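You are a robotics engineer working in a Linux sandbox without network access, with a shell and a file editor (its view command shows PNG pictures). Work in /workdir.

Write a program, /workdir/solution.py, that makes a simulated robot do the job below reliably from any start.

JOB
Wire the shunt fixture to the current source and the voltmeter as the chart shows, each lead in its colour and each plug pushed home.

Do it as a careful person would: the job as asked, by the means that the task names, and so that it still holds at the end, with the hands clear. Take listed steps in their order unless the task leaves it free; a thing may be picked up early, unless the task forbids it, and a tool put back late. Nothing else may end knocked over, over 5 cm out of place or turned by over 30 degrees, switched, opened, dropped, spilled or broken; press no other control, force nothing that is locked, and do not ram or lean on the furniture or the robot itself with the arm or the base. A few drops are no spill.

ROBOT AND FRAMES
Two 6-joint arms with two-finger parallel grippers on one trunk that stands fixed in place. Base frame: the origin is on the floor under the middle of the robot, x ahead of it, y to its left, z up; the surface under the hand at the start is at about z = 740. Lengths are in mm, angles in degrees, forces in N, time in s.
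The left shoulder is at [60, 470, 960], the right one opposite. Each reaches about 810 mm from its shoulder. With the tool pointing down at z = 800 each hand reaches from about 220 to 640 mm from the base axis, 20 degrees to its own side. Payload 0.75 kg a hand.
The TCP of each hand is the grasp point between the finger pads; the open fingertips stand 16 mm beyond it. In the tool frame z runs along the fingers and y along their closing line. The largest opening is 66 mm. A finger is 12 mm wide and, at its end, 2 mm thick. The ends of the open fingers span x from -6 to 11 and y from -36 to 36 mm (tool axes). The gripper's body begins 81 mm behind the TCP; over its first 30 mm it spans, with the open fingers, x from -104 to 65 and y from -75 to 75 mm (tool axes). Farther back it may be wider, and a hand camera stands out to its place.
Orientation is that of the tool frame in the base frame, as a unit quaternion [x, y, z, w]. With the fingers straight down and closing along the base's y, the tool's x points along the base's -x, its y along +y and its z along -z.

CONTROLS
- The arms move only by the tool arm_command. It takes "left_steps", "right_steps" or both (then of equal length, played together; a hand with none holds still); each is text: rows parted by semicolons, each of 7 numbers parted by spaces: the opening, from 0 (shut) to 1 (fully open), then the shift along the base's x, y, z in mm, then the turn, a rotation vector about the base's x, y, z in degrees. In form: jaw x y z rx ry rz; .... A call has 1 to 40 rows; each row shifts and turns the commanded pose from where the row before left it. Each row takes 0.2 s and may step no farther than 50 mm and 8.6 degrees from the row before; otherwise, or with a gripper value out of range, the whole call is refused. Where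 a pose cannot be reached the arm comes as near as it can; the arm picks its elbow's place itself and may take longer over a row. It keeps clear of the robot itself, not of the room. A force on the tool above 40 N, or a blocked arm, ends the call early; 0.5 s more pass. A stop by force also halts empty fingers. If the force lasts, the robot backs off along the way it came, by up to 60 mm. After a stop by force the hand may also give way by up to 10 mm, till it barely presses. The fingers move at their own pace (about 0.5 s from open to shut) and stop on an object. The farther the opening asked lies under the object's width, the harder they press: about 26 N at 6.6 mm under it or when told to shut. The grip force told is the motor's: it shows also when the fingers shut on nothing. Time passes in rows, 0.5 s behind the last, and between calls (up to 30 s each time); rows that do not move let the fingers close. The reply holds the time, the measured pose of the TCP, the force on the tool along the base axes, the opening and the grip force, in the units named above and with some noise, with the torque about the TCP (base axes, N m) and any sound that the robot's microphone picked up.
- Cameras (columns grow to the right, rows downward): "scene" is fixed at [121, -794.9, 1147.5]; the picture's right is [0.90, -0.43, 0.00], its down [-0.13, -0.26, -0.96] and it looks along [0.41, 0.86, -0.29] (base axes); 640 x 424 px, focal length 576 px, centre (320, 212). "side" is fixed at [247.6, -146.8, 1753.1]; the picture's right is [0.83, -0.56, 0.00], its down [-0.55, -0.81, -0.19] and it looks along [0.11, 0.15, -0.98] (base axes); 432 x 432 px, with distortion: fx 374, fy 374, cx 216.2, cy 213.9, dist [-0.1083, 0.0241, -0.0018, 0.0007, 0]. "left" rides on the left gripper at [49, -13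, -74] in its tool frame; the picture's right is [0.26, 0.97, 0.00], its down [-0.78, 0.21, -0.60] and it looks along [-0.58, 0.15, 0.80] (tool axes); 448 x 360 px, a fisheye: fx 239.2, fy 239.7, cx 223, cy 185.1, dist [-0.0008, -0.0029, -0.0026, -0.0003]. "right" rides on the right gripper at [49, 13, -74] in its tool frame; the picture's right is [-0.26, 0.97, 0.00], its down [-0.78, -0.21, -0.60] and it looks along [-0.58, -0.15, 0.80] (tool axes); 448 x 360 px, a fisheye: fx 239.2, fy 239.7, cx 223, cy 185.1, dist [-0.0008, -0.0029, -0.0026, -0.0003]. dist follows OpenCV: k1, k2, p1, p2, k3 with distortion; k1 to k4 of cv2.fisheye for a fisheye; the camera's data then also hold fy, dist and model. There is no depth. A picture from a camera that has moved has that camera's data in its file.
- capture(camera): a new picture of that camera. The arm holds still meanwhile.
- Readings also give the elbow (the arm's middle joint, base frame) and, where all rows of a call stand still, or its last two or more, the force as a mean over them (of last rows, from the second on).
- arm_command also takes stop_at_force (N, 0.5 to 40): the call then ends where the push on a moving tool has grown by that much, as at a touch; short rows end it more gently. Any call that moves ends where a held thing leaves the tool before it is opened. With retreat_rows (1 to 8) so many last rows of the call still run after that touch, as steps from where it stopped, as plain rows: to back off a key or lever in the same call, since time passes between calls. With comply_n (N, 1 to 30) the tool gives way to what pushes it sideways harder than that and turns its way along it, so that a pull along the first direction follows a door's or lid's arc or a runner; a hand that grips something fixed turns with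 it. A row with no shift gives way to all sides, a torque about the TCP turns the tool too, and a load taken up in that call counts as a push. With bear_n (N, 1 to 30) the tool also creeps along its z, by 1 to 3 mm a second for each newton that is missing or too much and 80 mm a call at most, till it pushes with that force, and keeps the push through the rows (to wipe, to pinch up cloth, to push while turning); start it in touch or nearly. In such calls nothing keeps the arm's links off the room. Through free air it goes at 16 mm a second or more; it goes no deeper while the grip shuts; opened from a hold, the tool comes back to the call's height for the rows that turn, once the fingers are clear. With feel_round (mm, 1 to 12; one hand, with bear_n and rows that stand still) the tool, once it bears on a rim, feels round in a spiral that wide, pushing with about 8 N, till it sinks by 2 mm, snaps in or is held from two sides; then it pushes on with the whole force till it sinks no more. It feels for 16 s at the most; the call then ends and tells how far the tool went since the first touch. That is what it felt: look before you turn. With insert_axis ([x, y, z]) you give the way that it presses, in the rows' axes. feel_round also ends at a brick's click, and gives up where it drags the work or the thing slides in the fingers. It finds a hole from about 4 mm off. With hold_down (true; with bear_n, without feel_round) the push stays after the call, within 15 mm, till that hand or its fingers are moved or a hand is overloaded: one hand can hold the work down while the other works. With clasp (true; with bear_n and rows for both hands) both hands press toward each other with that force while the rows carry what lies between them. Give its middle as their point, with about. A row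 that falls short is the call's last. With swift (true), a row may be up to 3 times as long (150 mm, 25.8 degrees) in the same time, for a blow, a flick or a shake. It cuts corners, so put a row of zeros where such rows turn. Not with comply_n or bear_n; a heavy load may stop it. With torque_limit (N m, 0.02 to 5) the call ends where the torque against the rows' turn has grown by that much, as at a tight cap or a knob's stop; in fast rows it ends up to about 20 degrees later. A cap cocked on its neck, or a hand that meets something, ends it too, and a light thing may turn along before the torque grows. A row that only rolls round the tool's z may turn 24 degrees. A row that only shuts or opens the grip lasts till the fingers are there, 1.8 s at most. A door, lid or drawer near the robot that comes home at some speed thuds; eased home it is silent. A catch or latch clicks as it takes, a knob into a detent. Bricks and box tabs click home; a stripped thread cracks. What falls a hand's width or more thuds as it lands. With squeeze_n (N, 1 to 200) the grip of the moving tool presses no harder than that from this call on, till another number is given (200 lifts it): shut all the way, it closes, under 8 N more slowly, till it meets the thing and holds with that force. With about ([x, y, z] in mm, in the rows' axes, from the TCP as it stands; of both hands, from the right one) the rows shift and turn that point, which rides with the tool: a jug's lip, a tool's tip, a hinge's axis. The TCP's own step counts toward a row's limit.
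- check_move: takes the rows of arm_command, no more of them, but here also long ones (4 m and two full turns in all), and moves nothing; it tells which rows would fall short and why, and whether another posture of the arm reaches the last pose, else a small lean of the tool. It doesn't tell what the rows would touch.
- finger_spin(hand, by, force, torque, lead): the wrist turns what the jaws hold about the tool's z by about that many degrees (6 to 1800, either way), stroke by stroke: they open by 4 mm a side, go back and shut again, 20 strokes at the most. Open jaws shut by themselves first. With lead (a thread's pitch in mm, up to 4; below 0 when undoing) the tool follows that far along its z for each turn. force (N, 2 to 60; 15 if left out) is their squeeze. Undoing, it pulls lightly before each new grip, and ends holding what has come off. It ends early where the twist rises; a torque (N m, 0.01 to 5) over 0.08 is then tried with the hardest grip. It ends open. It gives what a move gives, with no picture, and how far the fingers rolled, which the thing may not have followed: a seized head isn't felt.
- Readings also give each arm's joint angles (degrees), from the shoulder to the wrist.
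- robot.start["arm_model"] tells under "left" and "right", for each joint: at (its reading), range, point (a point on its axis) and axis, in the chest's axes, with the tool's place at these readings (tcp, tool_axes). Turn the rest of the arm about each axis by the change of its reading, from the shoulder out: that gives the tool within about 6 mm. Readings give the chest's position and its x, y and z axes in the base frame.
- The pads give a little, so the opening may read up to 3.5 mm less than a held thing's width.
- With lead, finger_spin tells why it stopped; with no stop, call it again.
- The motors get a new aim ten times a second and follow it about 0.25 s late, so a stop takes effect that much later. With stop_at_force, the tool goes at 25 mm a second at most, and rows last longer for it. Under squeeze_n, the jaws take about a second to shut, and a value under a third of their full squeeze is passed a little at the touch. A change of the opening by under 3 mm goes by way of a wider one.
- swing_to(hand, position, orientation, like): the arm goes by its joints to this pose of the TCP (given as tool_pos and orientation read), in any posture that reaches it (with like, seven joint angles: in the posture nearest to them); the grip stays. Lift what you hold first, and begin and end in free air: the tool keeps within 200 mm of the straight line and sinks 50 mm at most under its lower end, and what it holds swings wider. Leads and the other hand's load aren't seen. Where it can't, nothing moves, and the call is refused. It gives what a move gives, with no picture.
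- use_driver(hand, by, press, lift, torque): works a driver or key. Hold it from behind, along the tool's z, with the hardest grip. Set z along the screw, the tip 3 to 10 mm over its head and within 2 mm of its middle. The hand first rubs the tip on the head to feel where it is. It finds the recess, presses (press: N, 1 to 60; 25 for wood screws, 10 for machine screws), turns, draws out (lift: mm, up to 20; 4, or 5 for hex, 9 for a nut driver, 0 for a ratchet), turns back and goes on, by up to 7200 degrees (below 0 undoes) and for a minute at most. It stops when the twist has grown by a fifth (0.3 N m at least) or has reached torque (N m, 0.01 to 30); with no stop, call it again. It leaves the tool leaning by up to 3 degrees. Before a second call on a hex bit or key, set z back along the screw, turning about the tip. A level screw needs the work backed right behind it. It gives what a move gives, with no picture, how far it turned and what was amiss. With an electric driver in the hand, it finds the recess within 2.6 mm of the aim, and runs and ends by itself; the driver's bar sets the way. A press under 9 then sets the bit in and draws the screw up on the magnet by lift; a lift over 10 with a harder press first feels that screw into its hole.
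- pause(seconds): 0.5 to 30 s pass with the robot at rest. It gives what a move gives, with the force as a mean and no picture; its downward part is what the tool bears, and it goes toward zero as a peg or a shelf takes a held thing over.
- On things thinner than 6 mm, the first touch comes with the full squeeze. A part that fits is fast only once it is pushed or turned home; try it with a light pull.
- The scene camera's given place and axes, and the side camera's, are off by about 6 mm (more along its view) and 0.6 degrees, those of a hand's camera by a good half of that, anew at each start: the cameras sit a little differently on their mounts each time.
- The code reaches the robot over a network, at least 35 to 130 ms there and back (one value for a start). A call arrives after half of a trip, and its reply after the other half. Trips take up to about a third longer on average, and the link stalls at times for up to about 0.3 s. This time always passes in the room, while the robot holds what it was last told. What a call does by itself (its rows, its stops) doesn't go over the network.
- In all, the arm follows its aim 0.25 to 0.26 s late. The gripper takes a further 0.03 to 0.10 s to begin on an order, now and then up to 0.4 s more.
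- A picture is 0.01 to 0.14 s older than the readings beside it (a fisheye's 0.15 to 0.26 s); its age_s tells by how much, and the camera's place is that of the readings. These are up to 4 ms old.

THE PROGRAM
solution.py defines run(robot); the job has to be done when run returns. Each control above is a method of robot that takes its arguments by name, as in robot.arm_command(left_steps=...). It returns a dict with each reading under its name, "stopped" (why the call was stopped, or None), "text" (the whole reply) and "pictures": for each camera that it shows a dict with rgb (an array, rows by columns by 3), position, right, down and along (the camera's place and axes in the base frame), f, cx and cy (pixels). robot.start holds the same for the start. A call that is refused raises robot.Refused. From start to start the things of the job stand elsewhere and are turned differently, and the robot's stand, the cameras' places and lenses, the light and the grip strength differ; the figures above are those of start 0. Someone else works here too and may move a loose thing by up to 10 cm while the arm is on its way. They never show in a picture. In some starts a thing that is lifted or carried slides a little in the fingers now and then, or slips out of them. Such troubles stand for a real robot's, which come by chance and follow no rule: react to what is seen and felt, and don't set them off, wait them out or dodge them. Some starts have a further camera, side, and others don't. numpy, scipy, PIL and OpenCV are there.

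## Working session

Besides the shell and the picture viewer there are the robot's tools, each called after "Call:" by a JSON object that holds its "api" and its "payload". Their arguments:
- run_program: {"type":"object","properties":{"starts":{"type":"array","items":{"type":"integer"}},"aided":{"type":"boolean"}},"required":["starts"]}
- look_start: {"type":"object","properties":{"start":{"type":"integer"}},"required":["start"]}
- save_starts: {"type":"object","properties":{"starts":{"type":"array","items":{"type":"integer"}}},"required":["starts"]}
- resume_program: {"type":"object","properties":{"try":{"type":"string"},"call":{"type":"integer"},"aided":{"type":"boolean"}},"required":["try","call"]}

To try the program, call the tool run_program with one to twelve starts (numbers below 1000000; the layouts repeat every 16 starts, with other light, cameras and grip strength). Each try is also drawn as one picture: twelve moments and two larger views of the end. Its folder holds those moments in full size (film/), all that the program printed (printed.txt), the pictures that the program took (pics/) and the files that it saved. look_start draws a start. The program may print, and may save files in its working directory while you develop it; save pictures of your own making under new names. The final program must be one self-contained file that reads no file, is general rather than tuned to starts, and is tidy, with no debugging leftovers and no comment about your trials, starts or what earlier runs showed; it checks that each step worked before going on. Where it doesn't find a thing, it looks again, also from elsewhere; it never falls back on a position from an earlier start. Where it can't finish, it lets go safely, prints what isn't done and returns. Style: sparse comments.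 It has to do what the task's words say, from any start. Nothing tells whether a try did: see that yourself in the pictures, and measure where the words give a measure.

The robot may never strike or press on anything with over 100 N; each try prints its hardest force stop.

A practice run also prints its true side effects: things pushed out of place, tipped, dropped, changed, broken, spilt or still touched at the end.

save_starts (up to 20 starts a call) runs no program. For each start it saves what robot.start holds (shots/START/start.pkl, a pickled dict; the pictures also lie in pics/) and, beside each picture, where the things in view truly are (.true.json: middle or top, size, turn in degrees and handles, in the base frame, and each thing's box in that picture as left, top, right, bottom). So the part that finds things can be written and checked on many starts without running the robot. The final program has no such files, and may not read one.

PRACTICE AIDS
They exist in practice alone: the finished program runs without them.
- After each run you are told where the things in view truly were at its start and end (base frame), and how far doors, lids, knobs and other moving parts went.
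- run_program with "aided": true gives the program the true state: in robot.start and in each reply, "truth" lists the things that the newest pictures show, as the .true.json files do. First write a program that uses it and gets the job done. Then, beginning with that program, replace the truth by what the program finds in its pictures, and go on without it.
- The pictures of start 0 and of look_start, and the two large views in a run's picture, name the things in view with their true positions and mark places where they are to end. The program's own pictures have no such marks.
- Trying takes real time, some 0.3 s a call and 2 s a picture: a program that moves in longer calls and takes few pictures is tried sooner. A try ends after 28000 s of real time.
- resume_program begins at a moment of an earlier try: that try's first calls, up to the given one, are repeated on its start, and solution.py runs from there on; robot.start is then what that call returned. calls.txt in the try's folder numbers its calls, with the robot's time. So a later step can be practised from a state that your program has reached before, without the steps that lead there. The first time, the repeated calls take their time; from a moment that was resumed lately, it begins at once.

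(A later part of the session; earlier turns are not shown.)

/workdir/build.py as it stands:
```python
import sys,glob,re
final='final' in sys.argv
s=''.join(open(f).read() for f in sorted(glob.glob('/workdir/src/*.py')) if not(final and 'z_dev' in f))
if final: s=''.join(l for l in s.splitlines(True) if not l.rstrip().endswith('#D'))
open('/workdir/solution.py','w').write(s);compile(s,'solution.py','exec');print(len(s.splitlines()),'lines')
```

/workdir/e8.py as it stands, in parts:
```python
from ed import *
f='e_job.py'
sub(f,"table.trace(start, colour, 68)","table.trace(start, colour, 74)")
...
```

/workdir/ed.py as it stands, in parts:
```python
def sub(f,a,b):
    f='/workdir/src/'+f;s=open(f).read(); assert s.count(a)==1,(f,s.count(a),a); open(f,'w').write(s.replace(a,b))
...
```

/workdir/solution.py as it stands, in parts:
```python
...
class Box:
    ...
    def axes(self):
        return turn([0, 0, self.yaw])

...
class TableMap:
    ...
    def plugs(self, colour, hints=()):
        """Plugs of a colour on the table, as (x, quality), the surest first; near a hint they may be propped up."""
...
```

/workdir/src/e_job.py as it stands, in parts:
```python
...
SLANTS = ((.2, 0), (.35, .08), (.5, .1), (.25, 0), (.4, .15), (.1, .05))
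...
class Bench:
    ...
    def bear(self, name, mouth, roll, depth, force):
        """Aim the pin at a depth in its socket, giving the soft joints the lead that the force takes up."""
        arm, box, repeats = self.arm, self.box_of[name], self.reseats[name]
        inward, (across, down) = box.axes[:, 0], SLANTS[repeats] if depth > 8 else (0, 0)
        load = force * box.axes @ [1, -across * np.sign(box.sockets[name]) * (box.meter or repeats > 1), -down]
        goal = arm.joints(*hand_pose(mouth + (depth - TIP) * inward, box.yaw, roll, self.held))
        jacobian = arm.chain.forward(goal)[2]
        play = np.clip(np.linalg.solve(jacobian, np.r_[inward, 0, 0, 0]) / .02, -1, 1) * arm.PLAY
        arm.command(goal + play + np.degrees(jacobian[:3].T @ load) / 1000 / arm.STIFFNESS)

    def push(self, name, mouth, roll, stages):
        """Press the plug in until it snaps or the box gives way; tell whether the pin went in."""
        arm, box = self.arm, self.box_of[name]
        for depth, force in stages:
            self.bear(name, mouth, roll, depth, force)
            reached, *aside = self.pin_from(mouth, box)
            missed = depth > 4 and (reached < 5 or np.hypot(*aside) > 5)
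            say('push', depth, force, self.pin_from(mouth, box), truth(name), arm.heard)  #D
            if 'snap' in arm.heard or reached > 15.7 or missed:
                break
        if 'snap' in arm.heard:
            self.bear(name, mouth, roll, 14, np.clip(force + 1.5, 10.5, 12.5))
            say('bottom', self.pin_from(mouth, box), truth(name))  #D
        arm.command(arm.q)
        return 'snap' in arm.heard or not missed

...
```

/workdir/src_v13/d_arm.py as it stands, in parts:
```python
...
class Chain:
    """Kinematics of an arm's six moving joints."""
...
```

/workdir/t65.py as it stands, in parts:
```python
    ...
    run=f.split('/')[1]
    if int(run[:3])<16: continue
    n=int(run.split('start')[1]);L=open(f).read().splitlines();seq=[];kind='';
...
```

```bash
cd /workdir && cat > /tmp/e.py <<'E'
from ed import *
f='e_job.py'
sub(f,"""        arm, box, repeats = self.arm, self.box_of[name], self.reseats[name]
        inward, (across, down) = box.axes[:, 0], SLANTS[repeats] if depth > 8 else (0, 0)
        load = force * box.axes @ [1, -across * np.sign(box.sockets[name]) * (box.meter or repeats > 1), -down]
""","""        arm, box = self.arm, self.box_of[name]
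        inward, (across, down) = box.axes[:, 0], SLANTS[self.reseats[name]] if depth > 8 else (0, 0)
        load = force * box.axes @ [1, -across * box.sockets[name] / max(box.sockets.values()), -down]
""")
E
PYTHONPATH=. python3 /tmp/e.py && python3 build.py && cat >> solution.py <<'E'


_choose = Bench.choose


def _only(self, plugs):
    if {'A', 'B', 'D'} <= self.wired:
        raise RuntimeError('end')
    return _choose(self, {k: v for k, v in plugs.items() if k in ('A', 'B', 'D')})


Bench.choose = _only
_tb.format_exc = lambda: 'x'
E
python3 -c "import solution"
```

```text
1711 lines
```

Call:
{"api": "run_program", "payload": {"starts": [5014,5028,5031,5038,5025,5017,3021,3028,4010,4002,3003,3050], "aided": true}}

```text
start 5014: the program ran to its end; ended at 526 s after 302 calls; force stops 0; side effects: none; picture: runs/032_start5014/film.png
truly, at the start (base frame, mm): red patch lead middle [261.0, -40.0, 743.0]; red banana plug middle [375.0, -11.0, 746.0], turned -88.0 degrees; red banana plug middle [377.0, -59.0, 746.0], turned -88.0 degrees; black patch lead middle [225.0, 128.0, 742.0]; black banana plug middle [341.0, 146.0, 746.0], turned -93.0 degrees; black banana plug middle [339.0, 99.0, 746.0], turned -93.0 degrees; yellow patch lead middle [291.0, -146.0, 743.0]; yellow banana plug middle [405.0, -175.0, 746.0], turned -116.0 degrees; yellow banana plug middle [384.0, -218.0, 746.0], turned -116.0 degrees; blue patch lead middle [313.0, 65.0, 743.0]; blue banana plug middle [429.0, 90.0, 746.0], turned -91.0 degrees; blue banana plug middle [428.0, 42.0, 746.0], turned -91.0 degrees; brass thumb nut middle [365.0, 287.0, 750.0], turned -90.0 degrees; brass thumb nut middle [420.0, 287.0, 750.0], turned -90.0 degrees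; current source middle [553.0, 145.0, 787.0], turned -90.0 degrees; steel pillar middle [380.0, 340.0, 752.0], turned -90.0 degrees
truly, at the end (base frame, mm): red patch lead middle [372.0, 62.0, 753.0]; red banana plug middle [425.0, -30.0, 747.0], turned -164.0 degrees; red banana plug middle [484.0, 46.0, 776.0], turned -90.0 degrees; black patch lead middle [315.0, -6.0, 753.0]; black banana plug middle [281.0, 154.0, 746.0], turned -25.0 degrees; black banana plug middle [485.0, -67.0, 776.0], turned -91.0 degrees; yellow patch lead middle [347.0, -52.0, 751.0]; yellow banana plug middle [484.0, 8.0, 776.0], turned -89.0 degrees; yellow banana plug middle [379.0, -206.0, 746.0], turned -154.0 degrees; blue patch lead middle [332.0, 69.0, 743.0]; blue banana plug middle [440.0, 90.0, 746.0], turned -103.0 degrees; blue banana plug middle [453.0, 44.0, 746.0], turned -94.0 degrees; brass thumb nut middle [365.0, 287.0, 750.0], turned -90.0 degrees; steel pillar middle [380.0, 340.0, 752.0], turned -90.0 degrees; brass thumb nut middle [420.0, 287.0, 750.0], turned -90.0 degrees; steel pillar middle [430.0, 340.0, 752.0], turned -90.0 degrees
Trying again: something lies in the way of the fingers
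Trying again: the black plug cannot be brought to D in this grasp
Trying again: something lies in the way of the fingers
x

start 5028: the program ran to its end; ended at 664 s after 382 calls; force stops 1, the hardest at 40 N; side effects: none; picture: runs/032_start5028/film.png
truly, at the start (base frame, mm): red patch lead middle [332.0, -68.0, 744.0]; red banana plug middle [448.0, -90.0, 746.0], turned -115.0 degrees; red banana plug middle [430.0, -131.0, 746.0], turned -113.0 degrees; black patch lead middle [314.0, 103.0, 743.0]; black banana plug middle [429.0, 126.0, 746.0], turned -91.0 degrees; black banana plug middle [428.0, 78.0, 746.0], turned -91.0 degrees; yellow patch lead middle [287.0, -204.0, 743.0]; yellow banana plug middle [404.0, -214.0, 746.0], turned -107.0 degrees; yellow banana plug middle [391.0, -260.0, 746.0], turned -107.0 degrees; blue patch lead middle [281.0, -70.0, 743.0]; blue banana plug middle [369.0, 8.0, 747.0], turned -62.0 degrees; blue banana plug middle [397.0, -38.0, 746.0], turned -64.0 degrees; brass thumb nut middle [365.0, 237.0, 750.0], turned -90.0 degrees; current source middle [540.0, 97.0, 787.0], turned -88.0 degrees; brass thumb nut middle [420.0, 237.0, 750.0], turned -90.0 degrees; brass thumb nut middle [475.0, 237.0, 750.0], turned -90.0 degrees
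truly, at the end (base frame, mm): red patch lead middle [356.0, -9.0, 762.0]; red banana plug middle [483.0, 4.0, 776.0], turned -96.0 degrees; red banana plug middle [442.0, -4.0, 746.0], turned -98.0 degrees; black patch lead middle [349.0, -27.0, 762.0]; black banana plug middle [400.0, 96.0, 746.0], turned -38.0 degrees; black banana plug middle [469.0, -108.0, 776.0], turned -98.0 degrees; yellow patch lead middle [348.0, -55.0, 763.0]; yellow banana plug middle [480.0, -33.0, 776.0], turned -97.0 degrees; yellow banana plug middle [369.0, -205.0, 746.0], turned -163.0 degrees; blue patch lead middle [309.0, -55.0, 750.0]; blue banana plug middle [372.0, 41.0, 748.0], turned -39.0 degrees; blue banana plug middle [382.0, 33.0, 749.0], turned -33.0 degrees; brass thumb nut middle [365.0, 237.0, 750.0], turned -90.0 degrees; steel pillar middle [380.0, 290.0, 752.0], turned -90.0 degrees; red test board middle [310.0, 360.0, 748.0], turned -94.0 degrees; white retaining cap middle [250.0, 389.0, 748.0], turned -90.0 degrees
Trying again: the red lead is caught on the way
Trying again: the fingers did not close on the lead alone
Trying again: the left arm was stopped: stopped in row 3 (left hand): the force on the tool passed its limit at 40 N (the readings are from after the stop); the commanded pose is now the measured one
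x

start 5031: the program ran to its end; ended at 416 s after 240 calls; force stops 0; side effects: none; picture: runs/032_start5031/film.png
truly, at the start (base frame, mm): red patch lead middle [324.0, -110.0, 743.0]; red banana plug middle [434.0, -69.0, 746.0], turned -81.0 degrees; red banana plug middle [442.0, -116.0, 746.0], turned -81.0 degrees; black patch lead middle [270.0, 154.0, 743.0]; black banana plug middle [377.0, 202.0, 746.0], turned -78.0 degrees; black banana plug middle [387.0, 155.0, 746.0], turned -78.0 degrees; yellow patch lead middle [363.0, -211.0, 743.0]; yellow banana plug middle [467.0, -156.0, 746.0], turned -74.0 degrees; yellow banana plug middle [480.0, -202.0, 746.0], turned -74.0 degrees; blue patch lead middle [302.0, 42.0, 743.0]; blue banana plug middle [419.0, 30.0, 746.0], turned -108.0 degrees; blue banana plug middle [404.0, -16.0, 746.0], turned -108.0 degrees; shunt fixture middle [553.0, -10.0, 797.0], turned -90.0 degrees; bench voltmeter middle [585.0, -170.0, 787.0], turned -89.0 degrees; brass thumb nut middle [365.0, 287.0, 750.0], turned -90.0 degrees; current source middle [537.0, 150.0, 787.0], turned -87.0 degrees
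truly, at the end (base frame, mm): red patch lead middle [344.0, -11.0, 762.0]; red banana plug middle [419.0, -57.0, 746.0], turned 96.0 degrees; red banana plug middle [484.0, 47.0, 776.0], turned -90.0 degrees; black patch lead middle [336.0, -22.0, 752.0]; black banana plug middle [320.0, 138.0, 746.0], turned -1.0 degrees; black banana plug middle [484.0, -67.0, 776.0], turned -90.0 degrees; yellow patch lead middle [351.0, -27.0, 767.0]; yellow banana plug middle [484.0, 9.0, 776.0], turned -90.0 degrees; yellow banana plug middle [402.0, -157.0, 746.0], turned -147.0 degrees; blue patch lead middle [349.0, -6.0, 743.0]; blue banana plug middle [457.0, 35.0, 746.0], turned -82.0 degrees; blue banana plug middle [469.0, -11.0, 746.0], turned -80.0 degrees; brass thumb nut middle [365.0, 287.0, 750.0], turned -90.0 degrees; brass thumb nut middle [420.0, 287.0, 750.0], turned -90.0 degrees; current source middle [537.0, 150.0, 787.0], turned -87.0 degrees; steel pillar middle [380.0, 340.0, 752.0], turned -90.0 degrees
x

start 5038: the program ran to its end; ended at 367 s after 217 calls; force stops 0; side effects: none; picture: runs/032_start5038/film.png
truly, at the start (base frame, mm): red patch lead middle [285.0, -148.0, 743.0]; red banana plug middle [388.0, -92.0, 746.0], turned -73.0 degrees; red banana plug middle [402.0, -138.0, 746.0], turned -73.0 degrees; black patch lead middle [266.0, 88.0, 743.0]; black banana plug middle [370.0, 143.0, 746.0], turned -74.0 degrees; black banana plug middle [383.0, 96.0, 746.0], turned -74.0 degrees; yellow patch lead middle [283.0, -225.0, 743.0]; yellow banana plug middle [398.0, -203.0, 746.0], turned -91.0 degrees; yellow banana plug middle [397.0, -251.0, 746.0], turned -91.0 degrees; blue patch lead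 middle [328.0, 8.0, 743.0]; blue banana plug middle [446.0, 15.0, 746.0], turned -99.0 degrees; blue banana plug middle [439.0, -33.0, 746.0], turned -99.0 degrees; current source middle [553.0, 95.0, 787.0], turned -90.0 degrees; brass thumb nut middle [365.0, 237.0, 750.0], turned -90.0 degrees; brass thumb nut middle [420.0, 237.0, 750.0], turned -90.0 degrees; shunt fixture middle [553.0, -60.0, 797.0], turned -90.0 degrees
truly, at the end (base frame, mm): red patch lead middle [375.0, 15.0, 752.0]; red banana plug middle [400.0, -93.0, 747.0], turned -177.0 degrees; red banana plug middle [485.0, -3.0, 776.0], turned -90.0 degrees; black patch lead middle [328.0, -51.0, 753.0]; black banana plug middle [333.0, 104.0, 746.0], turned -30.0 degrees; black banana plug middle [485.0, -117.0, 776.0], turned -91.0 degrees; yellow patch lead middle [348.0, -92.0, 752.0]; yellow banana plug middle [485.0, -41.0, 776.0], turned -90.0 degrees; yellow banana plug middle [386.0, -238.0, 746.0], turned -151.0 degrees; blue patch lead middle [347.0, -24.0, 743.0]; blue banana plug middle [456.0, 16.0, 746.0], turned -87.0 degrees; blue banana plug middle [465.0, -24.0, 746.0], turned -80.0 degrees; brass thumb nut middle [365.0, 237.0, 750.0], turned -90.0 degrees; brass thumb nut middle [420.0, 237.0, 750.0], turned -90.0 degrees; current source middle [553.0, 95.0, 787.0], turned -90.0 degrees; steel pillar middle [380.0, 290.0, 752.0], turned -90.0 degrees
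x

start 5025: the program ran to its end; ended at 384 s after 232 calls; force stops 0; side effects: none; picture: runs/032_start5025/film.png
truly, at the start (base frame, mm): red patch lead middle [313.0, -40.0, 745.0]; red banana plug middle [430.0, -49.0, 746.0], turned -107.0 degrees; red banana plug middle [418.0, -94.0, 746.0], turned -105.0 degrees; black patch lead middle [294.0, 112.0, 743.0]; black banana plug middle [379.0, 194.0, 746.0], turned -58.0 degrees; black banana plug middle [404.0, 154.0, 746.0], turned -58.0 degrees; yellow patch lead middle [230.0, -181.0, 743.0]; yellow banana plug middle [332.0, -123.0, 746.0], turned -72.0 degrees; yellow banana plug middle [347.0, -168.0, 746.0], turned -72.0 degrees; blue patch lead middle [292.0, 2.0, 743.0]; blue banana plug middle [399.0, 58.0, 746.0], turned -68.0 degrees; blue banana plug middle [394.0, 41.0, 746.0], turned -59.0 degrees; brass thumb nut middle [365.0, 287.0, 750.0], turned -90.0 degrees; current source middle [548.0, 155.0, 787.0], turned -82.0 degrees; brass thumb nut middle [420.0, 287.0, 750.0], turned -90.0 degrees; brass thumb nut middle [475.0, 287.0, 750.0], turned -90.0 degrees
truly, at the end (base frame, mm): red patch lead middle [363.0, 25.0, 755.0]; red banana plug middle [442.0, -49.0, 747.0], turned -133.0 degrees; red banana plug middle [485.0, 48.0, 776.0], turned -90.0 degrees; black patch lead middle [352.0, 5.0, 754.0]; black banana plug middle [373.0, 168.0, 746.0], turned -12.0 degrees; black banana plug middle [484.0, -66.0, 776.0], turned -90.0 degrees; yellow patch lead middle [337.0, -18.0, 755.0]; yellow banana plug middle [485.0, 10.0, 776.0], turned -90.0 degrees; yellow banana plug middle [348.0, -164.0, 746.0], turned -157.0 degrees; blue patch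 lead middle [290.0, 9.0, 743.0]; blue banana plug middle [397.0, 57.0, 746.0], turned -74.0 degrees; blue banana plug middle [397.0, 40.0, 746.0], turned -60.0 degrees; brass thumb nut middle [365.0, 287.0, 750.0], turned -90.0 degrees; brass thumb nut middle [420.0, 287.0, 750.0], turned -90.0 degrees; steel pillar middle [380.0, 340.0, 752.0], turned -90.0 degrees; current source middle [548.0, 155.0, 787.0], turned -82.0 degrees
x

start 5017: the program ran to its end; ended at 385 s after 231 calls; force stops 0; side effects: none; picture: runs/032_start5017/film.png
truly, at the start (base frame, mm): red patch lead middle [288.0, -112.0, 743.0]; red banana plug middle [396.0, -65.0, 746.0], turned -79.0 degrees; red banana plug middle [406.0, -113.0, 746.0], turned -79.0 degrees; black patch lead middle [250.0, 174.0, 743.0]; black banana plug middle [366.0, 155.0, 746.0], turned -111.0 degrees; black banana plug middle [349.0, 110.0, 746.0], turned -111.0 degrees; yellow patch lead middle [312.0, -228.0, 743.0]; yellow banana plug middle [418.0, -177.0, 746.0], turned -76.0 degrees; yellow banana plug middle [429.0, -224.0, 746.0], turned -76.0 degrees; blue patch lead middle [319.0, 63.0, 743.0]; blue banana plug middle [435.0, 86.0, 746.0], turned -91.0 degrees; blue banana plug middle [434.0, 38.0, 746.0], turned -91.0 degrees; brass thumb nut middle [365.0, 287.0, 750.0], turned -90.0 degrees; brass thumb nut middle [420.0, 287.0, 750.0], turned -90.0 degrees; current source middle [553.0, 145.0, 787.0], turned -90.0 degrees; brass thumb nut middle [475.0, 287.0, 750.0], turned -90.0 degrees
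truly, at the end (base frame, mm): red patch lead middle [361.0, 31.0, 755.0]; red banana plug middle [371.0, -92.0, 748.0], turned -170.0 degrees; red banana plug middle [484.0, 47.0, 776.0], turned -90.0 degrees; black patch lead middle [330.0, -18.0, 749.0]; black banana plug middle [332.0, 132.0, 746.0], turned -26.0 degrees; black banana plug middle [484.0, -66.0, 776.0], turned -91.0 degrees; yellow patch lead middle [355.0, -58.0, 752.0]; yellow banana plug middle [484.0, 9.0, 776.0], turned -90.0 degrees; yellow banana plug middle [409.0, -204.0, 746.0], turned -145.0 degrees; blue patch lead middle [346.0, 14.0, 743.0]; blue banana plug middle [441.0, 88.0, 746.0], turned -67.0 degrees; blue banana plug middle [458.0, 45.0, 746.0], turned -61.0 degrees; brass thumb nut middle [365.0, 287.0, 750.0], turned -90.0 degrees; brass thumb nut middle [420.0, 287.0, 750.0], turned -90.0 degrees; current source middle [553.0, 145.0, 787.0], turned -90.0 degrees; steel pillar middle [380.0, 340.0, 752.0], turned -90.0 degrees
x

start 3021: the program ran to its end; ended at 388 s after 230 calls; force stops 0; side effects: none; picture: runs/032_start3021/film.png
truly, at the start (base frame, mm): red patch lead middle [290.0, -36.0, 743.0]; red banana plug middle [408.0, -29.0, 746.0], turned -98.0 degrees; red banana plug middle [401.0, -77.0, 746.0], turned -98.0 degrees; black patch lead middle [267.0, 152.0, 743.0]; black banana plug middle [379.0, 188.0, 746.0], turned -84.0 degrees; black banana plug middle [384.0, 140.0, 746.0], turned -84.0 degrees; yellow patch lead middle [288.0, -137.0, 743.0]; yellow banana plug middle [401.0, -169.0, 746.0], turned -118.0 degrees; yellow banana plug middle [378.0, -211.0, 746.0], turned -118.0 degrees; blue patch lead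 middle [263.0, 54.0, 743.0]; blue banana plug middle [381.0, 56.0, 746.0], turned -101.0 degrees; blue banana plug middle [372.0, 9.0, 746.0], turned -101.0 degrees; brass thumb nut middle [365.0, 287.0, 750.0], turned -90.0 degrees; bench voltmeter middle [565.0, -167.0, 787.0], turned -91.0 degrees; brass thumb nut middle [420.0, 287.0, 750.0], turned -90.0 degrees; shunt fixture middle [553.0, -10.0, 797.0], turned -90.0 degrees
truly, at the end (base frame, mm): red patch lead middle [352.0, 27.0, 754.0]; red banana plug middle [421.0, -32.0, 746.0], turned -134.0 degrees; red banana plug middle [484.0, 47.0, 776.0], turned -89.0 degrees; black patch lead middle [355.0, 4.0, 753.0]; black banana plug middle [380.0, 166.0, 746.0], turned -11.0 degrees; black banana plug middle [484.0, -67.0, 776.0], turned -90.0 degrees; yellow patch lead middle [343.0, -23.0, 753.0]; yellow banana plug middle [484.0, 9.0, 776.0], turned -90.0 degrees; yellow banana plug middle [364.0, -168.0, 746.0], turned -158.0 degrees; blue patch lead middle [267.0, 65.0, 743.0]; blue banana plug middle [381.0, 56.0, 746.0], turned -101.0 degrees; blue banana plug middle [378.0, 27.0, 746.0], turned -109.0 degrees; brass thumb nut middle [365.0, 287.0, 750.0], turned -90.0 degrees; steel pillar middle [380.0, 340.0, 752.0], turned -90.0 degrees; brass thumb nut middle [420.0, 287.0, 750.0], turned -90.0 degrees; red test board middle [310.0, 410.0, 748.0], turned -94.0 degrees
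x

start 3028: the program ran to its end; ended at 457 s after 267 calls; force stops 0; side effects: none; picture: runs/032_start3028/film.png
truly, at the start (base frame, mm): red patch lead middle [332.0, -68.0, 744.0]; red banana plug middle [448.0, -90.0, 746.0], turned -115.0 degrees; red banana plug middle [430.0, -131.0, 746.0], turned -113.0 degrees; black patch lead middle [314.0, 103.0, 743.0]; black banana plug middle [429.0, 126.0, 746.0], turned -91.0 degrees; black banana plug middle [428.0, 78.0, 746.0], turned -91.0 degrees; yellow patch lead middle [287.0, -204.0, 743.0]; yellow banana plug middle [404.0, -214.0, 746.0], turned -107.0 degrees; yellow banana plug middle [391.0, -260.0, 746.0], turned -107.0 degrees; blue patch lead middle [281.0, -70.0, 743.0]; blue banana plug middle [369.0, 8.0, 747.0], turned -62.0 degrees; blue banana plug middle [397.0, -38.0, 746.0], turned -64.0 degrees; current source middle [540.0, 97.0, 787.0], turned -88.0 degrees; brass thumb nut middle [365.0, 237.0, 750.0], turned -90.0 degrees; brass thumb nut middle [420.0, 237.0, 750.0], turned -90.0 degrees; shunt fixture middle [553.0, -60.0, 797.0], turned -90.0 degrees
truly, at the end (base frame, mm): red patch lead middle [358.0, -32.0, 764.0]; red banana plug middle [450.0, -83.0, 746.0], turned -113.0 degrees; red banana plug middle [484.0, -3.0, 776.0], turned -90.0 degrees; black patch lead middle [358.0, -46.0, 750.0]; black banana plug middle [410.0, 99.0, 746.0], turned -34.0 degrees; black banana plug middle [484.0, -117.0, 776.0], turned -90.0 degrees; yellow patch lead middle [347.0, -99.0, 754.0]; yellow banana plug middle [484.0, -41.0, 776.0], turned -90.0 degrees; yellow banana plug middle [385.0, -249.0, 746.0], turned -150.0 degrees; blue patch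 lead middle [283.0, -71.0, 744.0]; blue banana plug middle [370.0, 9.0, 747.0], turned -58.0 degrees; blue banana plug middle [397.0, -38.0, 746.0], turned -64.0 degrees; brass thumb nut middle [365.0, 237.0, 750.0], turned -90.0 degrees; brass thumb nut middle [420.0, 237.0, 750.0], turned -90.0 degrees; current source middle [540.0, 97.0, 787.0], turned -88.0 degrees; steel pillar middle [380.0, 290.0, 752.0], turned -90.0 degrees
x

start 4010: the program ran to its end; ended at 394 s after 238 calls; force stops 0; side effects: none; picture: runs/032_start4010/film.png
truly, at the start (base frame, mm): red patch lead middle [315.0, -49.0, 743.0]; red banana plug middle [431.0, -22.0, 746.0], turned -82.0 degrees; red banana plug middle [430.0, -69.0, 746.0], turned -93.0 degrees; black patch lead middle [289.0, 221.0, 743.0]; black banana plug middle [396.0, 172.0, 746.0], turned -126.0 degrees; black banana plug middle [368.0, 133.0, 746.0], turned -126.0 degrees; yellow patch lead middle [315.0, -125.0, 744.0]; yellow banana plug middle [428.0, -162.0, 746.0], turned -114.0 degrees; yellow banana plug middle [403.0, -199.0, 746.0], turned -118.0 degrees; blue patch lead middle [279.0, 2.0, 744.0]; blue banana plug middle [380.0, 64.0, 746.0], turned -69.0 degrees; blue banana plug middle [395.0, 19.0, 746.0], turned -74.0 degrees; bench voltmeter middle [553.0, -165.0, 787.0], turned -90.0 degrees; shunt fixture middle [553.0, -10.0, 797.0], turned -90.0 degrees; brass thumb nut middle [365.0, 287.0, 750.0], turned -90.0 degrees; current source middle [534.0, 150.0, 787.0], turned -88.0 degrees
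truly, at the end (base frame, mm): red patch lead middle [364.0, 32.0, 750.0]; red banana plug middle [440.0, -36.0, 746.0], turned -139.0 degrees; red banana plug middle [484.0, 47.0, 776.0], turned -89.0 degrees; black patch lead middle [341.0, 10.0, 754.0]; black banana plug middle [384.0, 152.0, 746.0], turned -49.0 degrees; black banana plug middle [484.0, -67.0, 776.0], turned -90.0 degrees; yellow patch lead middle [348.0, -45.0, 755.0]; yellow banana plug middle [484.0, 9.0, 776.0], turned -90.0 degrees; yellow banana plug middle [394.0, -187.0, 746.0], turned -145.0 degrees; blue patch lead middle [288.0, 28.0, 744.0]; blue banana plug middle [387.0, 68.0, 746.0], turned -88.0 degrees; blue banana plug middle [414.0, 33.0, 746.0], turned -82.0 degrees; brass thumb nut middle [365.0, 287.0, 750.0], turned -90.0 degrees; brass thumb nut middle [420.0, 287.0, 750.0], turned -90.0 degrees; current source middle [534.0, 150.0, 787.0], turned -88.0 degrees; steel pillar middle [380.0, 340.0, 752.0], turned -90.0 degrees
x

start 4002: the program ran to its end; ended at 451 s after 267 calls; force stops 0; side effects: none; picture: runs/032_start4002/film.png
truly, at the start (base frame, mm): red patch lead middle [286.0, -66.0, 743.0]; red banana plug middle [403.0, -57.0, 746.0], turned -97.0 degrees; red banana plug middle [397.0, -104.0, 746.0], turned -97.0 degrees; black patch lead middle [318.0, 150.0, 743.0]; black banana plug middle [422.0, 210.0, 746.0], turned -67.0 degrees; black banana plug middle [432.0, 165.0, 746.0], turned -70.0 degrees; yellow patch lead middle [269.0, -153.0, 743.0]; yellow banana plug middle [385.0, -170.0, 746.0], turned -110.0 degrees; yellow banana plug middle [368.0, -215.0, 746.0], turned -110.0 degrees; blue patch lead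 middle [300.0, 63.0, 745.0]; blue banana plug middle [421.0, 71.0, 746.0], turned 97.0 degrees; blue banana plug middle [403.0, 43.0, 747.0], turned 70.0 degrees; current source middle [553.0, 145.0, 787.0], turned -90.0 degrees; brass thumb nut middle [365.0, 287.0, 750.0], turned -90.0 degrees; brass thumb nut middle [420.0, 287.0, 750.0], turned -90.0 degrees; bench voltmeter middle [543.0, -168.0, 787.0], turned -93.0 degrees
truly, at the end (base frame, mm): red patch lead middle [368.0, 41.0, 749.0]; red banana plug middle [416.0, -54.0, 746.0], turned -166.0 degrees; red banana plug middle [484.0, 47.0, 776.0], turned -90.0 degrees; black patch lead middle [339.0, -8.0, 754.0]; black banana plug middle [361.0, 145.0, 746.0], turned -29.0 degrees; black banana plug middle [484.0, -67.0, 776.0], turned -90.0 degrees; yellow patch lead middle [342.0, -45.0, 754.0]; yellow banana plug middle [484.0, 9.0, 776.0], turned -90.0 degrees; yellow banana plug middle [360.0, -200.0, 746.0], turned -160.0 degrees; blue patch lead middle [320.0, 22.0, 746.0]; blue banana plug middle [427.0, 76.0, 746.0], turned 117.0 degrees; blue banana plug middle [422.0, 45.0, 746.0], turned 89.0 degrees; brass thumb nut middle [365.0, 287.0, 750.0], turned -90.0 degrees; brass thumb nut middle [420.0, 287.0, 750.0], turned -90.0 degrees; steel pillar middle [380.0, 340.0, 752.0], turned -90.0 degrees; current source middle [553.0, 145.0, 787.0], turned -90.0 degrees
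x

start 3003: the program ran to its end; ended at 433 s after 261 calls; force stops 0; side effects: none; picture: runs/032_start3003/film.png
truly, at the start (base frame, mm): red patch lead middle [321.0, -34.0, 743.0]; red banana plug middle [438.0, -12.0, 746.0], turned -92.0 degrees; red banana plug middle [435.0, -60.0, 746.0], turned -92.0 degrees; black patch lead middle [320.0, 128.0, 743.0]; black banana plug middle [404.0, 211.0, 746.0], turned -57.0 degrees; black banana plug middle [430.0, 170.0, 746.0], turned -57.0 degrees; yellow patch lead middle [315.0, -157.0, 743.0]; yellow banana plug middle [428.0, -123.0, 746.0], turned -85.0 degrees; yellow banana plug middle [432.0, -171.0, 746.0], turned -85.0 degrees; blue patch lead middle [299.0, 40.0, 743.0]; blue banana plug middle [405.0, 93.0, 746.0], turned -74.0 degrees; blue banana plug middle [417.0, 46.0, 746.0], turned -74.0 degrees; bench voltmeter middle [553.0, -165.0, 787.0], turned -90.0 degrees; brass thumb nut middle [365.0, 287.0, 750.0], turned -90.0 degrees; brass thumb nut middle [420.0, 287.0, 750.0], turned -90.0 degrees; current source middle [549.0, 152.0, 787.0], turned -85.0 degrees
truly, at the end (base frame, mm): red patch lead middle [374.0, 33.0, 754.0]; red banana plug middle [466.0, -33.0, 746.0], turned -133.0 degrees; red banana plug middle [484.0, 45.0, 776.0], turned -89.0 degrees; black patch lead middle [347.0, 19.0, 753.0]; black banana plug middle [380.0, 177.0, 746.0], turned -35.0 degrees; black banana plug middle [486.0, -68.0, 776.0], turned -90.0 degrees; yellow patch lead middle [354.0, -39.0, 753.0]; yellow banana plug middle [485.0, 8.0, 776.0], turned -90.0 degrees; yellow banana plug middle [421.0, -163.0, 746.0], turned -133.0 degrees; blue patch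 lead middle [299.0, 43.0, 743.0]; blue banana plug middle [405.0, 93.0, 746.0], turned -74.0 degrees; blue banana plug middle [418.0, 46.0, 746.0], turned -78.0 degrees; brass thumb nut middle [365.0, 287.0, 750.0], turned -90.0 degrees; brass thumb nut middle [420.0, 287.0, 750.0], turned -90.0 degrees; current source middle [549.0, 152.0, 787.0], turned -85.0 degrees; steel pillar middle [380.0, 340.0, 752.0], turned -90.0 degrees
x

start 3050: the program ran to its end; ended at 436 s after 264 calls; force stops 0; side effects: none; picture: runs/032_start3050/film.png
truly, at the start (base frame, mm): red patch lead middle [315.0, -49.0, 743.0]; red banana plug middle [431.0, -22.0, 746.0], turned -82.0 degrees; red banana plug middle [430.0, -69.0, 746.0], turned -93.0 degrees; black patch lead middle [289.0, 221.0, 743.0]; black banana plug middle [396.0, 172.0, 746.0], turned -126.0 degrees; black banana plug middle [368.0, 133.0, 746.0], turned -126.0 degrees; yellow patch lead middle [315.0, -125.0, 744.0]; yellow banana plug middle [428.0, -162.0, 746.0], turned -114.0 degrees; yellow banana plug middle [403.0, -199.0, 746.0], turned -118.0 degrees; blue patch lead middle [279.0, 2.0, 744.0]; blue banana plug middle [380.0, 64.0, 746.0], turned -69.0 degrees; blue banana plug middle [395.0, 19.0, 746.0], turned -74.0 degrees; bench voltmeter middle [553.0, -165.0, 787.0], turned -90.0 degrees; current source middle [534.0, 150.0, 787.0], turned -88.0 degrees; brass thumb nut middle [365.0, 287.0, 750.0], turned -90.0 degrees; shunt fixture middle [553.0, -10.0, 797.0], turned -90.0 degrees
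truly, at the end (base frame, mm): red patch lead middle [365.0, 33.0, 750.0]; red banana plug middle [439.0, -35.0, 746.0], turned -143.0 degrees; red banana plug middle [484.0, 47.0, 776.0], turned -89.0 degrees; black patch lead middle [347.0, -1.0, 754.0]; black banana plug middle [386.0, 149.0, 746.0], turned -34.0 degrees; black banana plug middle [484.0, -67.0, 776.0], turned -90.0 degrees; yellow patch lead middle [349.0, -45.0, 754.0]; yellow banana plug middle [484.0, 9.0, 776.0], turned -89.0 degrees; yellow banana plug middle [395.0, -188.0, 746.0], turned -145.0 degrees; blue patch lead middle [289.0, 29.0, 744.0]; blue banana plug middle [388.0, 68.0, 746.0], turned -88.0 degrees; blue banana plug middle [415.0, 33.0, 746.0], turned -84.0 degrees; brass thumb nut middle [365.0, 287.0, 750.0], turned -90.0 degrees; brass thumb nut middle [420.0, 287.0, 750.0], turned -90.0 degrees; current source middle [534.0, 150.0, 787.0], turned -88.0 degrees; steel pillar middle [380.0, 340.0, 752.0], turned -90.0 degrees
x
```

```bash
cd /workdir && cp solution_final_031.py solution.py; sed "s/if int(run\[:3\])<16: continue/if run[:3]!='032': continue/" t65.py > /tmp/t65b.py; python3 /tmp/t65b.py | grep -v "\[\]$"; grep -n -B14 -A4 "passed its limit" runs/032_start5028/out.txt | cut -c1-200
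```

```text
('A', 'l', '') [(9.5, 4)]
('A', 'r', '') [(-12.5, 1), (-11.0, 1), (9.5, 3), (11.0, 2), (12.5, 1)]
('B', 'r', '') [(9.5, 8), (11.0, 3), (12.5, 1)]
('D', 'r', '') [(-12.5, 1), (9.5, 4), (11.0, 4), (12.5, 3)]
032_start3028 L4 D r  129 F12.5 [-19.    1.    1.9] yaw -2 tilt 86
032_start3028 L4 D r re 145 F9.5 [-14.    0.   -0.1] yaw -1 tilt 90 SNAP
032_start3050 L10 A r  83 F12.5 [-18.    0.    0.9] yaw 0 tilt 89
032_start3050 L10 A r re 105 F9.5 [-14.    0.   -0.1] yaw 1 tilt 90 SNAP
032_start3050 L10 D r  194 F12.5 [-14.    0.    0.9] yaw 0 tilt 89 SNAP
032_start3050 L10 B r  247 F12.5 [-14.    0.    0.9] yaw 1 tilt 88 SNAP
032_start4010 L10 A r  83 F12.5 [-14.    0.   -0.1] yaw 1 tilt 90 SNAP
032_start5014 L6 D r  281 F12.5 [-14.    0.    0.9] yaw -1 tilt 89 SNAP
032_start5028 L4 A r  345 F11 [-15.5  -0.2   0.9] yaw 2 tilt 88
032_start5028 L4 A r re 366 F7.5 [-16.3  -1.3  -0.1] yaw 2 tilt 91
032_start5038 L14 D r  203 F12.5 [-15.    1.   -0.1] yaw -1 tilt 89 SNAP
178-342 push 8 4.5 [ 8.58  0.43 -0.12] T [-21.3  -0.7   0.9] yaw 0 tilt 89 box [544.0, -60.0] 
179-343 push 12 7.5 [10.38  1.17 -0.16] T [-19.3  -0.5   0.9] yaw 1 tilt 89 box [544.0, -60.0] 
180-344 push 14 9.5 [15.01  2.35  0.23] T [-16.4  -0.3   0.9] yaw 1 tilt 88 box [545.0, -60.0] 
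181-345 push 14 11 [16.03  2.62  0.34] T [-15.5  -0.2   0.9] yaw 2 tilt 88 box [545.0, -60.0] 
182-351 sight SHUNT FIXTURE 0.9 0.9 [2.81 3.53 0.  ] -1.4
183-351 check A [-1.84 -0.92 -0.06  2.   -0.27] 0.8 T [-15.5  -0.2   0.9] yaw 1 tilt 89 box [545.0, -60.0]
184-351 RESEAT A
185-353 MOVE miss [-0.21  2.39 13.51]
186-357 sight SHUNT FIXTURE 0.83 0.83 [ 1.5  -3.21  0.  ] -1.6
187-357 check A [-3.9   0.25  0.11  2.95  0.3 ] 0.8 T [-15.5  -0.2   0.9] yaw 1 tilt 89 box [545.0, -60.0]
188-361 over [-1.08  2.87 -1.17]
189-363 down [-4.82 -4.58 -0.08] 22.2
190-365 grip [-3.25 -0.76 -1.68] 11.1
191-366 push 12 7.5 [ 7.17 -0.98 -2.5 ] T [-16.3  -1.3  -0.1] yaw 2 tilt 91 box [546.0, -60.0] 
192:370 SETBACK the left arm was stopped: stopped in row 3 (left hand): the force on the tool passed its limit at 40 N (the readings are from after the stop); the commanded pose is now the measured on
193-376 sight CURRENT SOURCE 0.87 0.87 [ 0.53 -0.29  0.  ] 0.4
194-378 sight SHUNT FIXTURE 0.87 0.87 [-1.16  1.18  0.  ] 2.5
195-379 MOVE miss [ 0.5  -2.24 13.24]
196-382 sight BENCH VOLTMETER 0.88 0.88 [0.05 0.05 0.  ] 0.0
```

```bash
cd /workdir && rm -rf src && cp -r src_v13 src && cat > t73.py <<'E'
import pickle,sys,numpy as np,solution as S
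np.set_printoptions(precision=1,suppress=True,linewidth=200)
run,side,a,b=sys.argv[1],sys.argv[2],int(sys.argv[3]),int(sys.argv[4])
L=pickle.load(open(f'runs/{run}/log.pkl','rb'));ch=S.Chain(L[0][2],side)
for i in range(a,b):
    n,kw,o=L[i]
    if side+'_steps' not in kw: continue
    rows=np.array([r.split() for r in kw[side+'_steps'].split(';')],float)
    bx=[(t['centre'][:2],t['yaw']) for t in o.get('truth') or [] if t['name'].startswith('shunt')]
    print(i,round(o['t']-L[i-1][2]['t'],1),len(rows),round(rows[0,0]*66),rows.sum(0)[1:],o[side+'_tool_pos'],o[side+'_joint angles'],o[side+'_wrist_force'],o[side+'_finger_gap'],bx,o.get('heard') or '',(o['stopped'] or '')[:20])
E
python3 t73.py 032_start5028 left 356 375; sed -n '/def socket_rolls/,/^$/p;/def roll_for/,/^$/p;/def fits/,/^$/p' src/e_job.py; grep -n "SNAG\|=====\|SETBACK" runs/032_start5028/out.txt | cut -c1-150; python3 bx.py 032 | grep 5028
```

```text
356 1.6 5 66 [14.2 -0.3 12.7 -0.8 -0.9  0.5] [471.2, 15.8, 831.6] [52.0, 55.9, 0.0, 44.9, -13.8, 69.6, 48.8] [-10.4, 13.8, 0.2] 65.9 [([545.0, -60.0], -97.0)]  
    def fits(self, arm, p, R, room=FAIR):
        return not any(box.holds(p + HAND @ R.T, room[2]) for box in self.boxes) and arm.chain.reaches(p, R, *room[:2])

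    def roll_for(self, arm, centre, yaw, held, choices=SOCKET_ROLLS + TIGHT_ROLLS):
        """The least roll that brings a plug there within the arm's reach, or None."""
        for limit, room in choices:
            for roll in sorted(np.arange(-limit, limit + 1, 2.), key=abs):
                if abs(yaw) < 140 and self.fits(arm, *hand_pose(centre, yaw, roll, held), room):
                    return roll
        return None

    def socket_rolls(self, name):
        """The arms that reach a socket, each with its roll; a tight fit counts only if there is no other."""
        centre, yaw = self.home(name), self.box_of[name].yaw
        for choices in (SOCKET_ROLLS, TIGHT_ROLLS):
            rolls = {arm: roll for arm in self.arms
                     if (roll := self.roll_for(arm, centre, yaw, GRASP, choices)) is not None}
            if rolls:
                break
        return rolls

20:47 ===== D [433.83  76.67 745.51  -0.19  -3.64] left right
67:127 ===== A [ 477.15 -140.3   745.31  -20.36   -3.96] right right
75:148 SNAG [11, 16]
76:150 SETBACK the red lead is caught on the way
85:170 ===== A [ 409.04 -156.42  745.45  -23.29   -4.08] right left
104:220 SETBACK the fingers did not close on the lead alone
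111:233 ===== B [ 410.65 -213.75  745.68  -17.63   -2.12] right right
146:284 ===== A [456.63 -92.91 745.34 -17.75  -4.37] right right
192:370 SETBACK the left arm was stopped: stopped in row 3 (left hand): the force on the tool passed its limit at 40 N (the readings are from after th
start5028 153:shu[-9, 0, -6]Traceback (most recent call last):
  File "/workdir/t73.py", line 10, in <module>
    print(i,round(o['t']-L[i-1][2]['t'],1),len(rows),round(rows[0,0]*66),rows.sum(0)[1:],o[side+'_tool_pos'],o[side+'_joint angles'],o[side+'_wrist_force'],o[side+'_finger_gap'],bx,o.get('heard') or '',(o['stopped'] or '')[:20])
                         ~~~~~~~~~^^^^^
KeyError: 't'
```

```bash
cd /workdir && sed -i "s/round(o\['t'\]-L\[i-1\]\[2\]\['t'\],1)/o['t']/" t73.py && python3 t73.py 032_start5028 left 358 375; python3 - <<'E'
import pickle,cv2,numpy as np
L=pickle.load(open('/workdir/runs/032_start5028/log.pkl','rb'))
t=[]
for i in (351,357,378):
    p=list(L[i][2]['pictures'].values())[0];t.append(cv2.imdecode(p['rgb'],1)[...,::-1])
cv2.imwrite('/workdir/v/b.png',np.hstack(t))
E
ls runs/032_start5028/film
```

```text
358 624.3 3 1 [0. 0. 0. 0. 0. 0.] [472.4, 15.6, 831.7] [52.0, 56.2, 0.0, 44.3, -14.0, 69.9, 48.6] [-12.1, 14.3, -0.7] 0.1 [([545.0, -60.0], -97.0)]  
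359 625.9 5 1 [-11.2  -3.4  10.5  -1.2  -0.6  -2. ] [463.0, 15.1, 827.4] [52.6, 54.4, 0.0, 48.6, -13.9, 67.3, 48.5] [12.6, -16.7, -2.5] 0.1 [([545.0, -60.0], -97.0)]  
360 627.8 6 1 [  8.2   2.6 -29.    0.7   0.7   0.1] [468.2, 14.6, 815.0] [52.1, 55.9, 0.0, 48.2, -13.5, 65.6, 47.9] [-10.2, 12.2, 1.0] 0.1 [([545.0, -60.0], -97.0)]  
361 629.4 5 1 [  5.9   1.3 -12.9   0.9   0.1   0.1] [473.2, 17.1, 801.1] [51.7, 58.0, 0.0, 46.6, -13.9, 65.7, 47.7] [-9.5, 11.7, 2.2] 0.1 [([545.0, -60.0], -97.0)]  
362 631.6 3 22 [0. 0. 0. 0. 0. 0.] [473.7, 17.0, 801.2] [51.7, 58.0, 0.0, 46.7, -14.1, 65.5, 47.8] [3.6, -4.3, -0.7] 22.2 [([545.0, -60.0], -97.0)]  
363 633.2 5 22 [  8.6  -4.4 -16.9  -0.7   0.2   0.1] [477.8, 8.3, 785.1] [51.6, 62.3, 0.0, 41.1, -13.0, 66.5, 47.5] [-7.6, 6.7, 3.4] 22.2 [([545.0, -60.0], -97.0)]  
364 634.8 5 22 [-5.1 -4.4  1.8 -0.3  0.2  0.1] [478.0, 8.3, 785.0] [51.7, 62.5, 0.0, 40.8, -13.1, 66.7, 47.8] [-12.8, 15.9, 1.4] 22.1 [([545.0, -60.0], -97.0)]  
365 636.2 3 0 [0. 0. 0. 0. 0. 0.] [479.3, 12.1, 783.6] [51.4, 62.6, 0.0, 40.7, -13.0, 67.3, 48.5] [-10.8, 13.2, 4.8] 11.1 [([546.0, -60.0], -97.0)]  
366 637.9 5 0 [21.9 10.7  4.9 -0.4 -1.5  0.9] [479.6, 11.1, 783.3] [51.4, 63.1, 0.0, 39.8, -13.0, 67.8, 48.9] [-15.1, 9.0, 7.4] 11.1 [([546.0, -60.0], -97.0)]  
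367 638.9 5 0 [ 5.8  1.6  1.6 -0.2 -0.3  0.3] [479.5, 11.8, 783.5] [51.4, 63.4, 0.0, 39.1, -13.0, 68.5, 49.4] [-1.8, 1.8, 2.0] 11.0 [([546.0, -60.0], -97.0)]  stopped in row 3 (le
368 640.3 3 22 [0. 0. 0. 0. 0. 0.] [478.0, 9.9, 783.2] [51.6, 63.4, 0.0, 39.1, -13.0, 68.4, 49.2] [2.4, -2.8, 0.1] 21.8 [([546.0, -60.0], -97.0)]  
369 642.1 6 22 [ 2.4 -3.7 32.3 -1.2 -0.8 -0.2] [479.1, 8.4, 801.4] [51.6, 62.7, 0.0, 37.1, -12.6, 71.1, 48.3] [-1.5, 1.4, -4.8] 21.8 [([546.0, -60.0], -97.0)]  
370 643.8 5 22 [-0.2  0.1 11.  -0.   0.  -0. ] [479.1, 8.7, 808.6] [51.6, 62.6, 0.0, 35.9, -12.5, 72.7, 47.9] [0.7, -1.7, -5.5] 21.8 [([546.0, -60.0], -97.0)]  
371 645.0 3 22 [0. 0. 0. 0. 0. 0.] [479.4, 8.3, 809.5] [51.5, 62.5, 0.0, 35.8, -12.5, 72.8, 47.9] [-0.4, -0.4, -4.5] 21.8 [([546.0, -60.0], -97.0)]  
372 646.6 5 22 [ 0.3 -0.3 20.9 -0.1  0.  -0. ] [480.5, 7.7, 830.6] [51.5, 62.1, 0.0, 32.6, -12.4, 76.4, 47.1] [0.4, 1.5, -5.4] 21.8 [([546.0, -60.0], -97.0)]  
373 648.6 7 22 [-67.8   0.8   1.7   0.7  -0.1  -0.2] [415.4, 8.8, 838.5] [56.9, 48.3, 0.0, 58.1, -14.4, 65.8, 55.3] [10.3, -16.0, -2.4] 21.8 [([546.0, -60.0], -97.0)]  
374 651.2 10 66 [-98.1  97.8  84.7   0.5  -3.5   7.1] [321.5, 102.3, 934.0] [62.8, 16.6, 0.0, 94.7, -21.1, 63.1, 71.9] [6.1, -8.4, -1.4] 65.5 []  
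00_0s.png
01_25s.png
02_62s.png
03_86s.png
04_114s.png
05_164s.png
06_206s.png
07_287s.png
08_365s.png
09_452s.png
10_628s.png
11_664s.png
```

```bash
cd /workdir && python3 build.py final && cmp solution.py solution_final_031.py && echo same; grep -n '#\|"""' solution.py | cut -d: -f2- | sed 's/^ *//' | tail -n +22 | cut -c1-125; grep -n "print(\|^import\|^from\|open(" solution.py
```

```text
1584 lines
same
"""The visible outline, as rows of: along, radius, angle, outward along, outward across, on the pin."""
"""Points, tangents and outward directions of the outline rows."""
"""The fitted pose, and the share of its visible outline that lies on an edge."""
"""What a picture shows on the table, seen from above with 1 mm to a cell."""
"""A copy in which what this view misses is filled in from the others."""
"""The cells that show a lead of another colour."""
"""Plugs of a colour on the table, as (x, quality), the surest first; near a hint they may be propped up."""
"""The pose that a raised plug seems to have on the table."""
"""Each cell's place along and across a plug, in the plane that the plug lies in."""
"""Poses along a plug's neck and cable, 5 mm apart, each heading toward the plug; x may be off by doubt."""
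"""How much of another cable runs across this stretch of a plug or cable: about 1 for each."""
"""How crowded a grasp is, and how far to the left and right the fingertips come down most freely."""
"""How far to the left of a plug the shut fingers get in beside a cable that lies on it; None if none does."""
"""Along how many millimetres a cable of another colour lies on top of a held plug."""
"""A step did not work; the job goes on from a fresh look."""
"""Kinematics of an arm's six moving joints."""
"""Position, axes and Jacobian (per degree) of the tool."""
"""How far the arm is from being stretched straight, with the tool there."""
"""An arm whose true joint angles are its readings q plus offset; aim is what it was last told."""
"""Go straight to a new aim, slowing down by the shares in ease."""
"""One straight move, aimed beyond its goal by the joints' play, which is returned."""
"""Like press, in free air: what the arm lags beyond the play is its strain, and stays made up for."""
"""How far the strain holds the tool back, seen from above."""
"""Solve for the joints' offsets and the boxes' places from (arm, q, box, camera in the box's frame)."""
# Rolls of the hand to try: the largest roll, and the room to keep (arm's slack, joints' range, gap to the boxes).
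# Stages of a push: the depth that the pin is aimed at, and the force that is added.
# Slants of the first push and of later ones: toward the box's middle, lest it swing away, and downward.
"""The tool's pose that puts a plug level at centre; held is the plug's x as seen from the upright hand."""
"""The grasp of a place on the table that just sets the lower fingertip down."""
"""A place turned toward the instruments by up to angle, as the closing fingers will turn the lead."""
"""Roughly where the cable between two plugs runs, as seen from above."""
# Getting about
"""Park the other arm."""
"""The x of the nearest corner of any instrument."""
"""Go across the bench at a height, and never sideways close along the instruments.
"""
"""Go in short steps, and all the way back if a caught cable drags on the soft arm."""
"""The least roll that brings a plug there within the arm's reach, or None."""
"""The arms that reach a socket, each with its roll; a tight fit counts only if there is no other."""
"""How the arm reaches down at a lying plug: how far behind its middle, how skewed and how rolled; or None."""
"""Places of points as seen from the plugs in these sockets, x counted from just behind their necks."""
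"""How far a lying plug reaches in under the plugs in these sockets."""
"""How far a way across the bench, from y = start to y = end, leads out of the loop of a wired lead."""
# Finding the instruments and the leads
"""Calibrate each hand's camera on its fingers, then the arms on the instruments' fronts."""
"""Bring a box's place up to date; give the camera's pose in its frame, or None if it isn't made out."""
"""Views of the table from before each instrument and then, while more are asked for, from elsewhere."""
"""The plugs still on the table, by the socket that each is to go to."""
# Planning
"""The socket to wire next, the arm that picks its plug up and the arm that plugs it in.
"""
"""How much the wired plug other, with its cable, is in the way of a plug."""
"""A free place on the table, in reach of both arms and of the lead, for the plug that was at plug."""
# Handling a plug
"""A close look at a place on the table with the hand along it, or None if it is out of reach."""
"""Look closely at a lying plug, if need be from either side too; give its pose and the top view."""
"""Choose among places on a lead, each given as pose, distance from the plug's middle, radius and cost."""
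"""Take hold of a lead, back from its plug's middle.
"""
"""Draw a lead out from under what lies over it and lift it; tell whether its plug is in hand, and alone."""
"""Take a lying plug by its body if that is free and in reach, or else by its neck or cable."""
"""A top view and a cable's last stretch in it, followed from its plug or else from its wired end."""
"""Draw the loose plug of a half-wired lead into the open by its cable."""
"""Bring the plug's place between the fingers up to date; give the camera in the upright hand's frame."""
"""Open the fingers and draw them up past the plug."""
"""Bring the pin just before its socket by sight; give the mouth and the roll, or None if it stays off."""
"""Aim the pin at a depth in its socket, giving the soft joints the lead that the force takes up."""
"""Press the plug in until it snaps or the box gives way; tell whether the pin went in."""
"""How far a plug stands out of its socket, or None if it is not to be seen there.
"""
"""Make sure that a socket holds its plug and that it is home."""
"""Lay what is held close to where it is, and tell the place; plug is where it lay."""
"""Lay down what is in the hand, then lift the hand and draw it back from the instruments."""
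"""Go along the sockets until every plug is found home with none touched since."""
"""Wire and check everything; give the sockets that are not done."""
5:import collections
6:import contextlib
7:import copy
8:import functools
9:import itertools
10:import operator
12:import cv2
13:import numpy as np
14:from scipy.ndimage import map_coordinates
15:from scipy.optimize import least_squares
16:from scipy.spatial.transform import Rotation
1568:                print('Trying again:', setback)
1583:    print('Not done: ' + ', '.join(f'the {COLOUR[name]} plug in {name}' for name in missing) if missing
```

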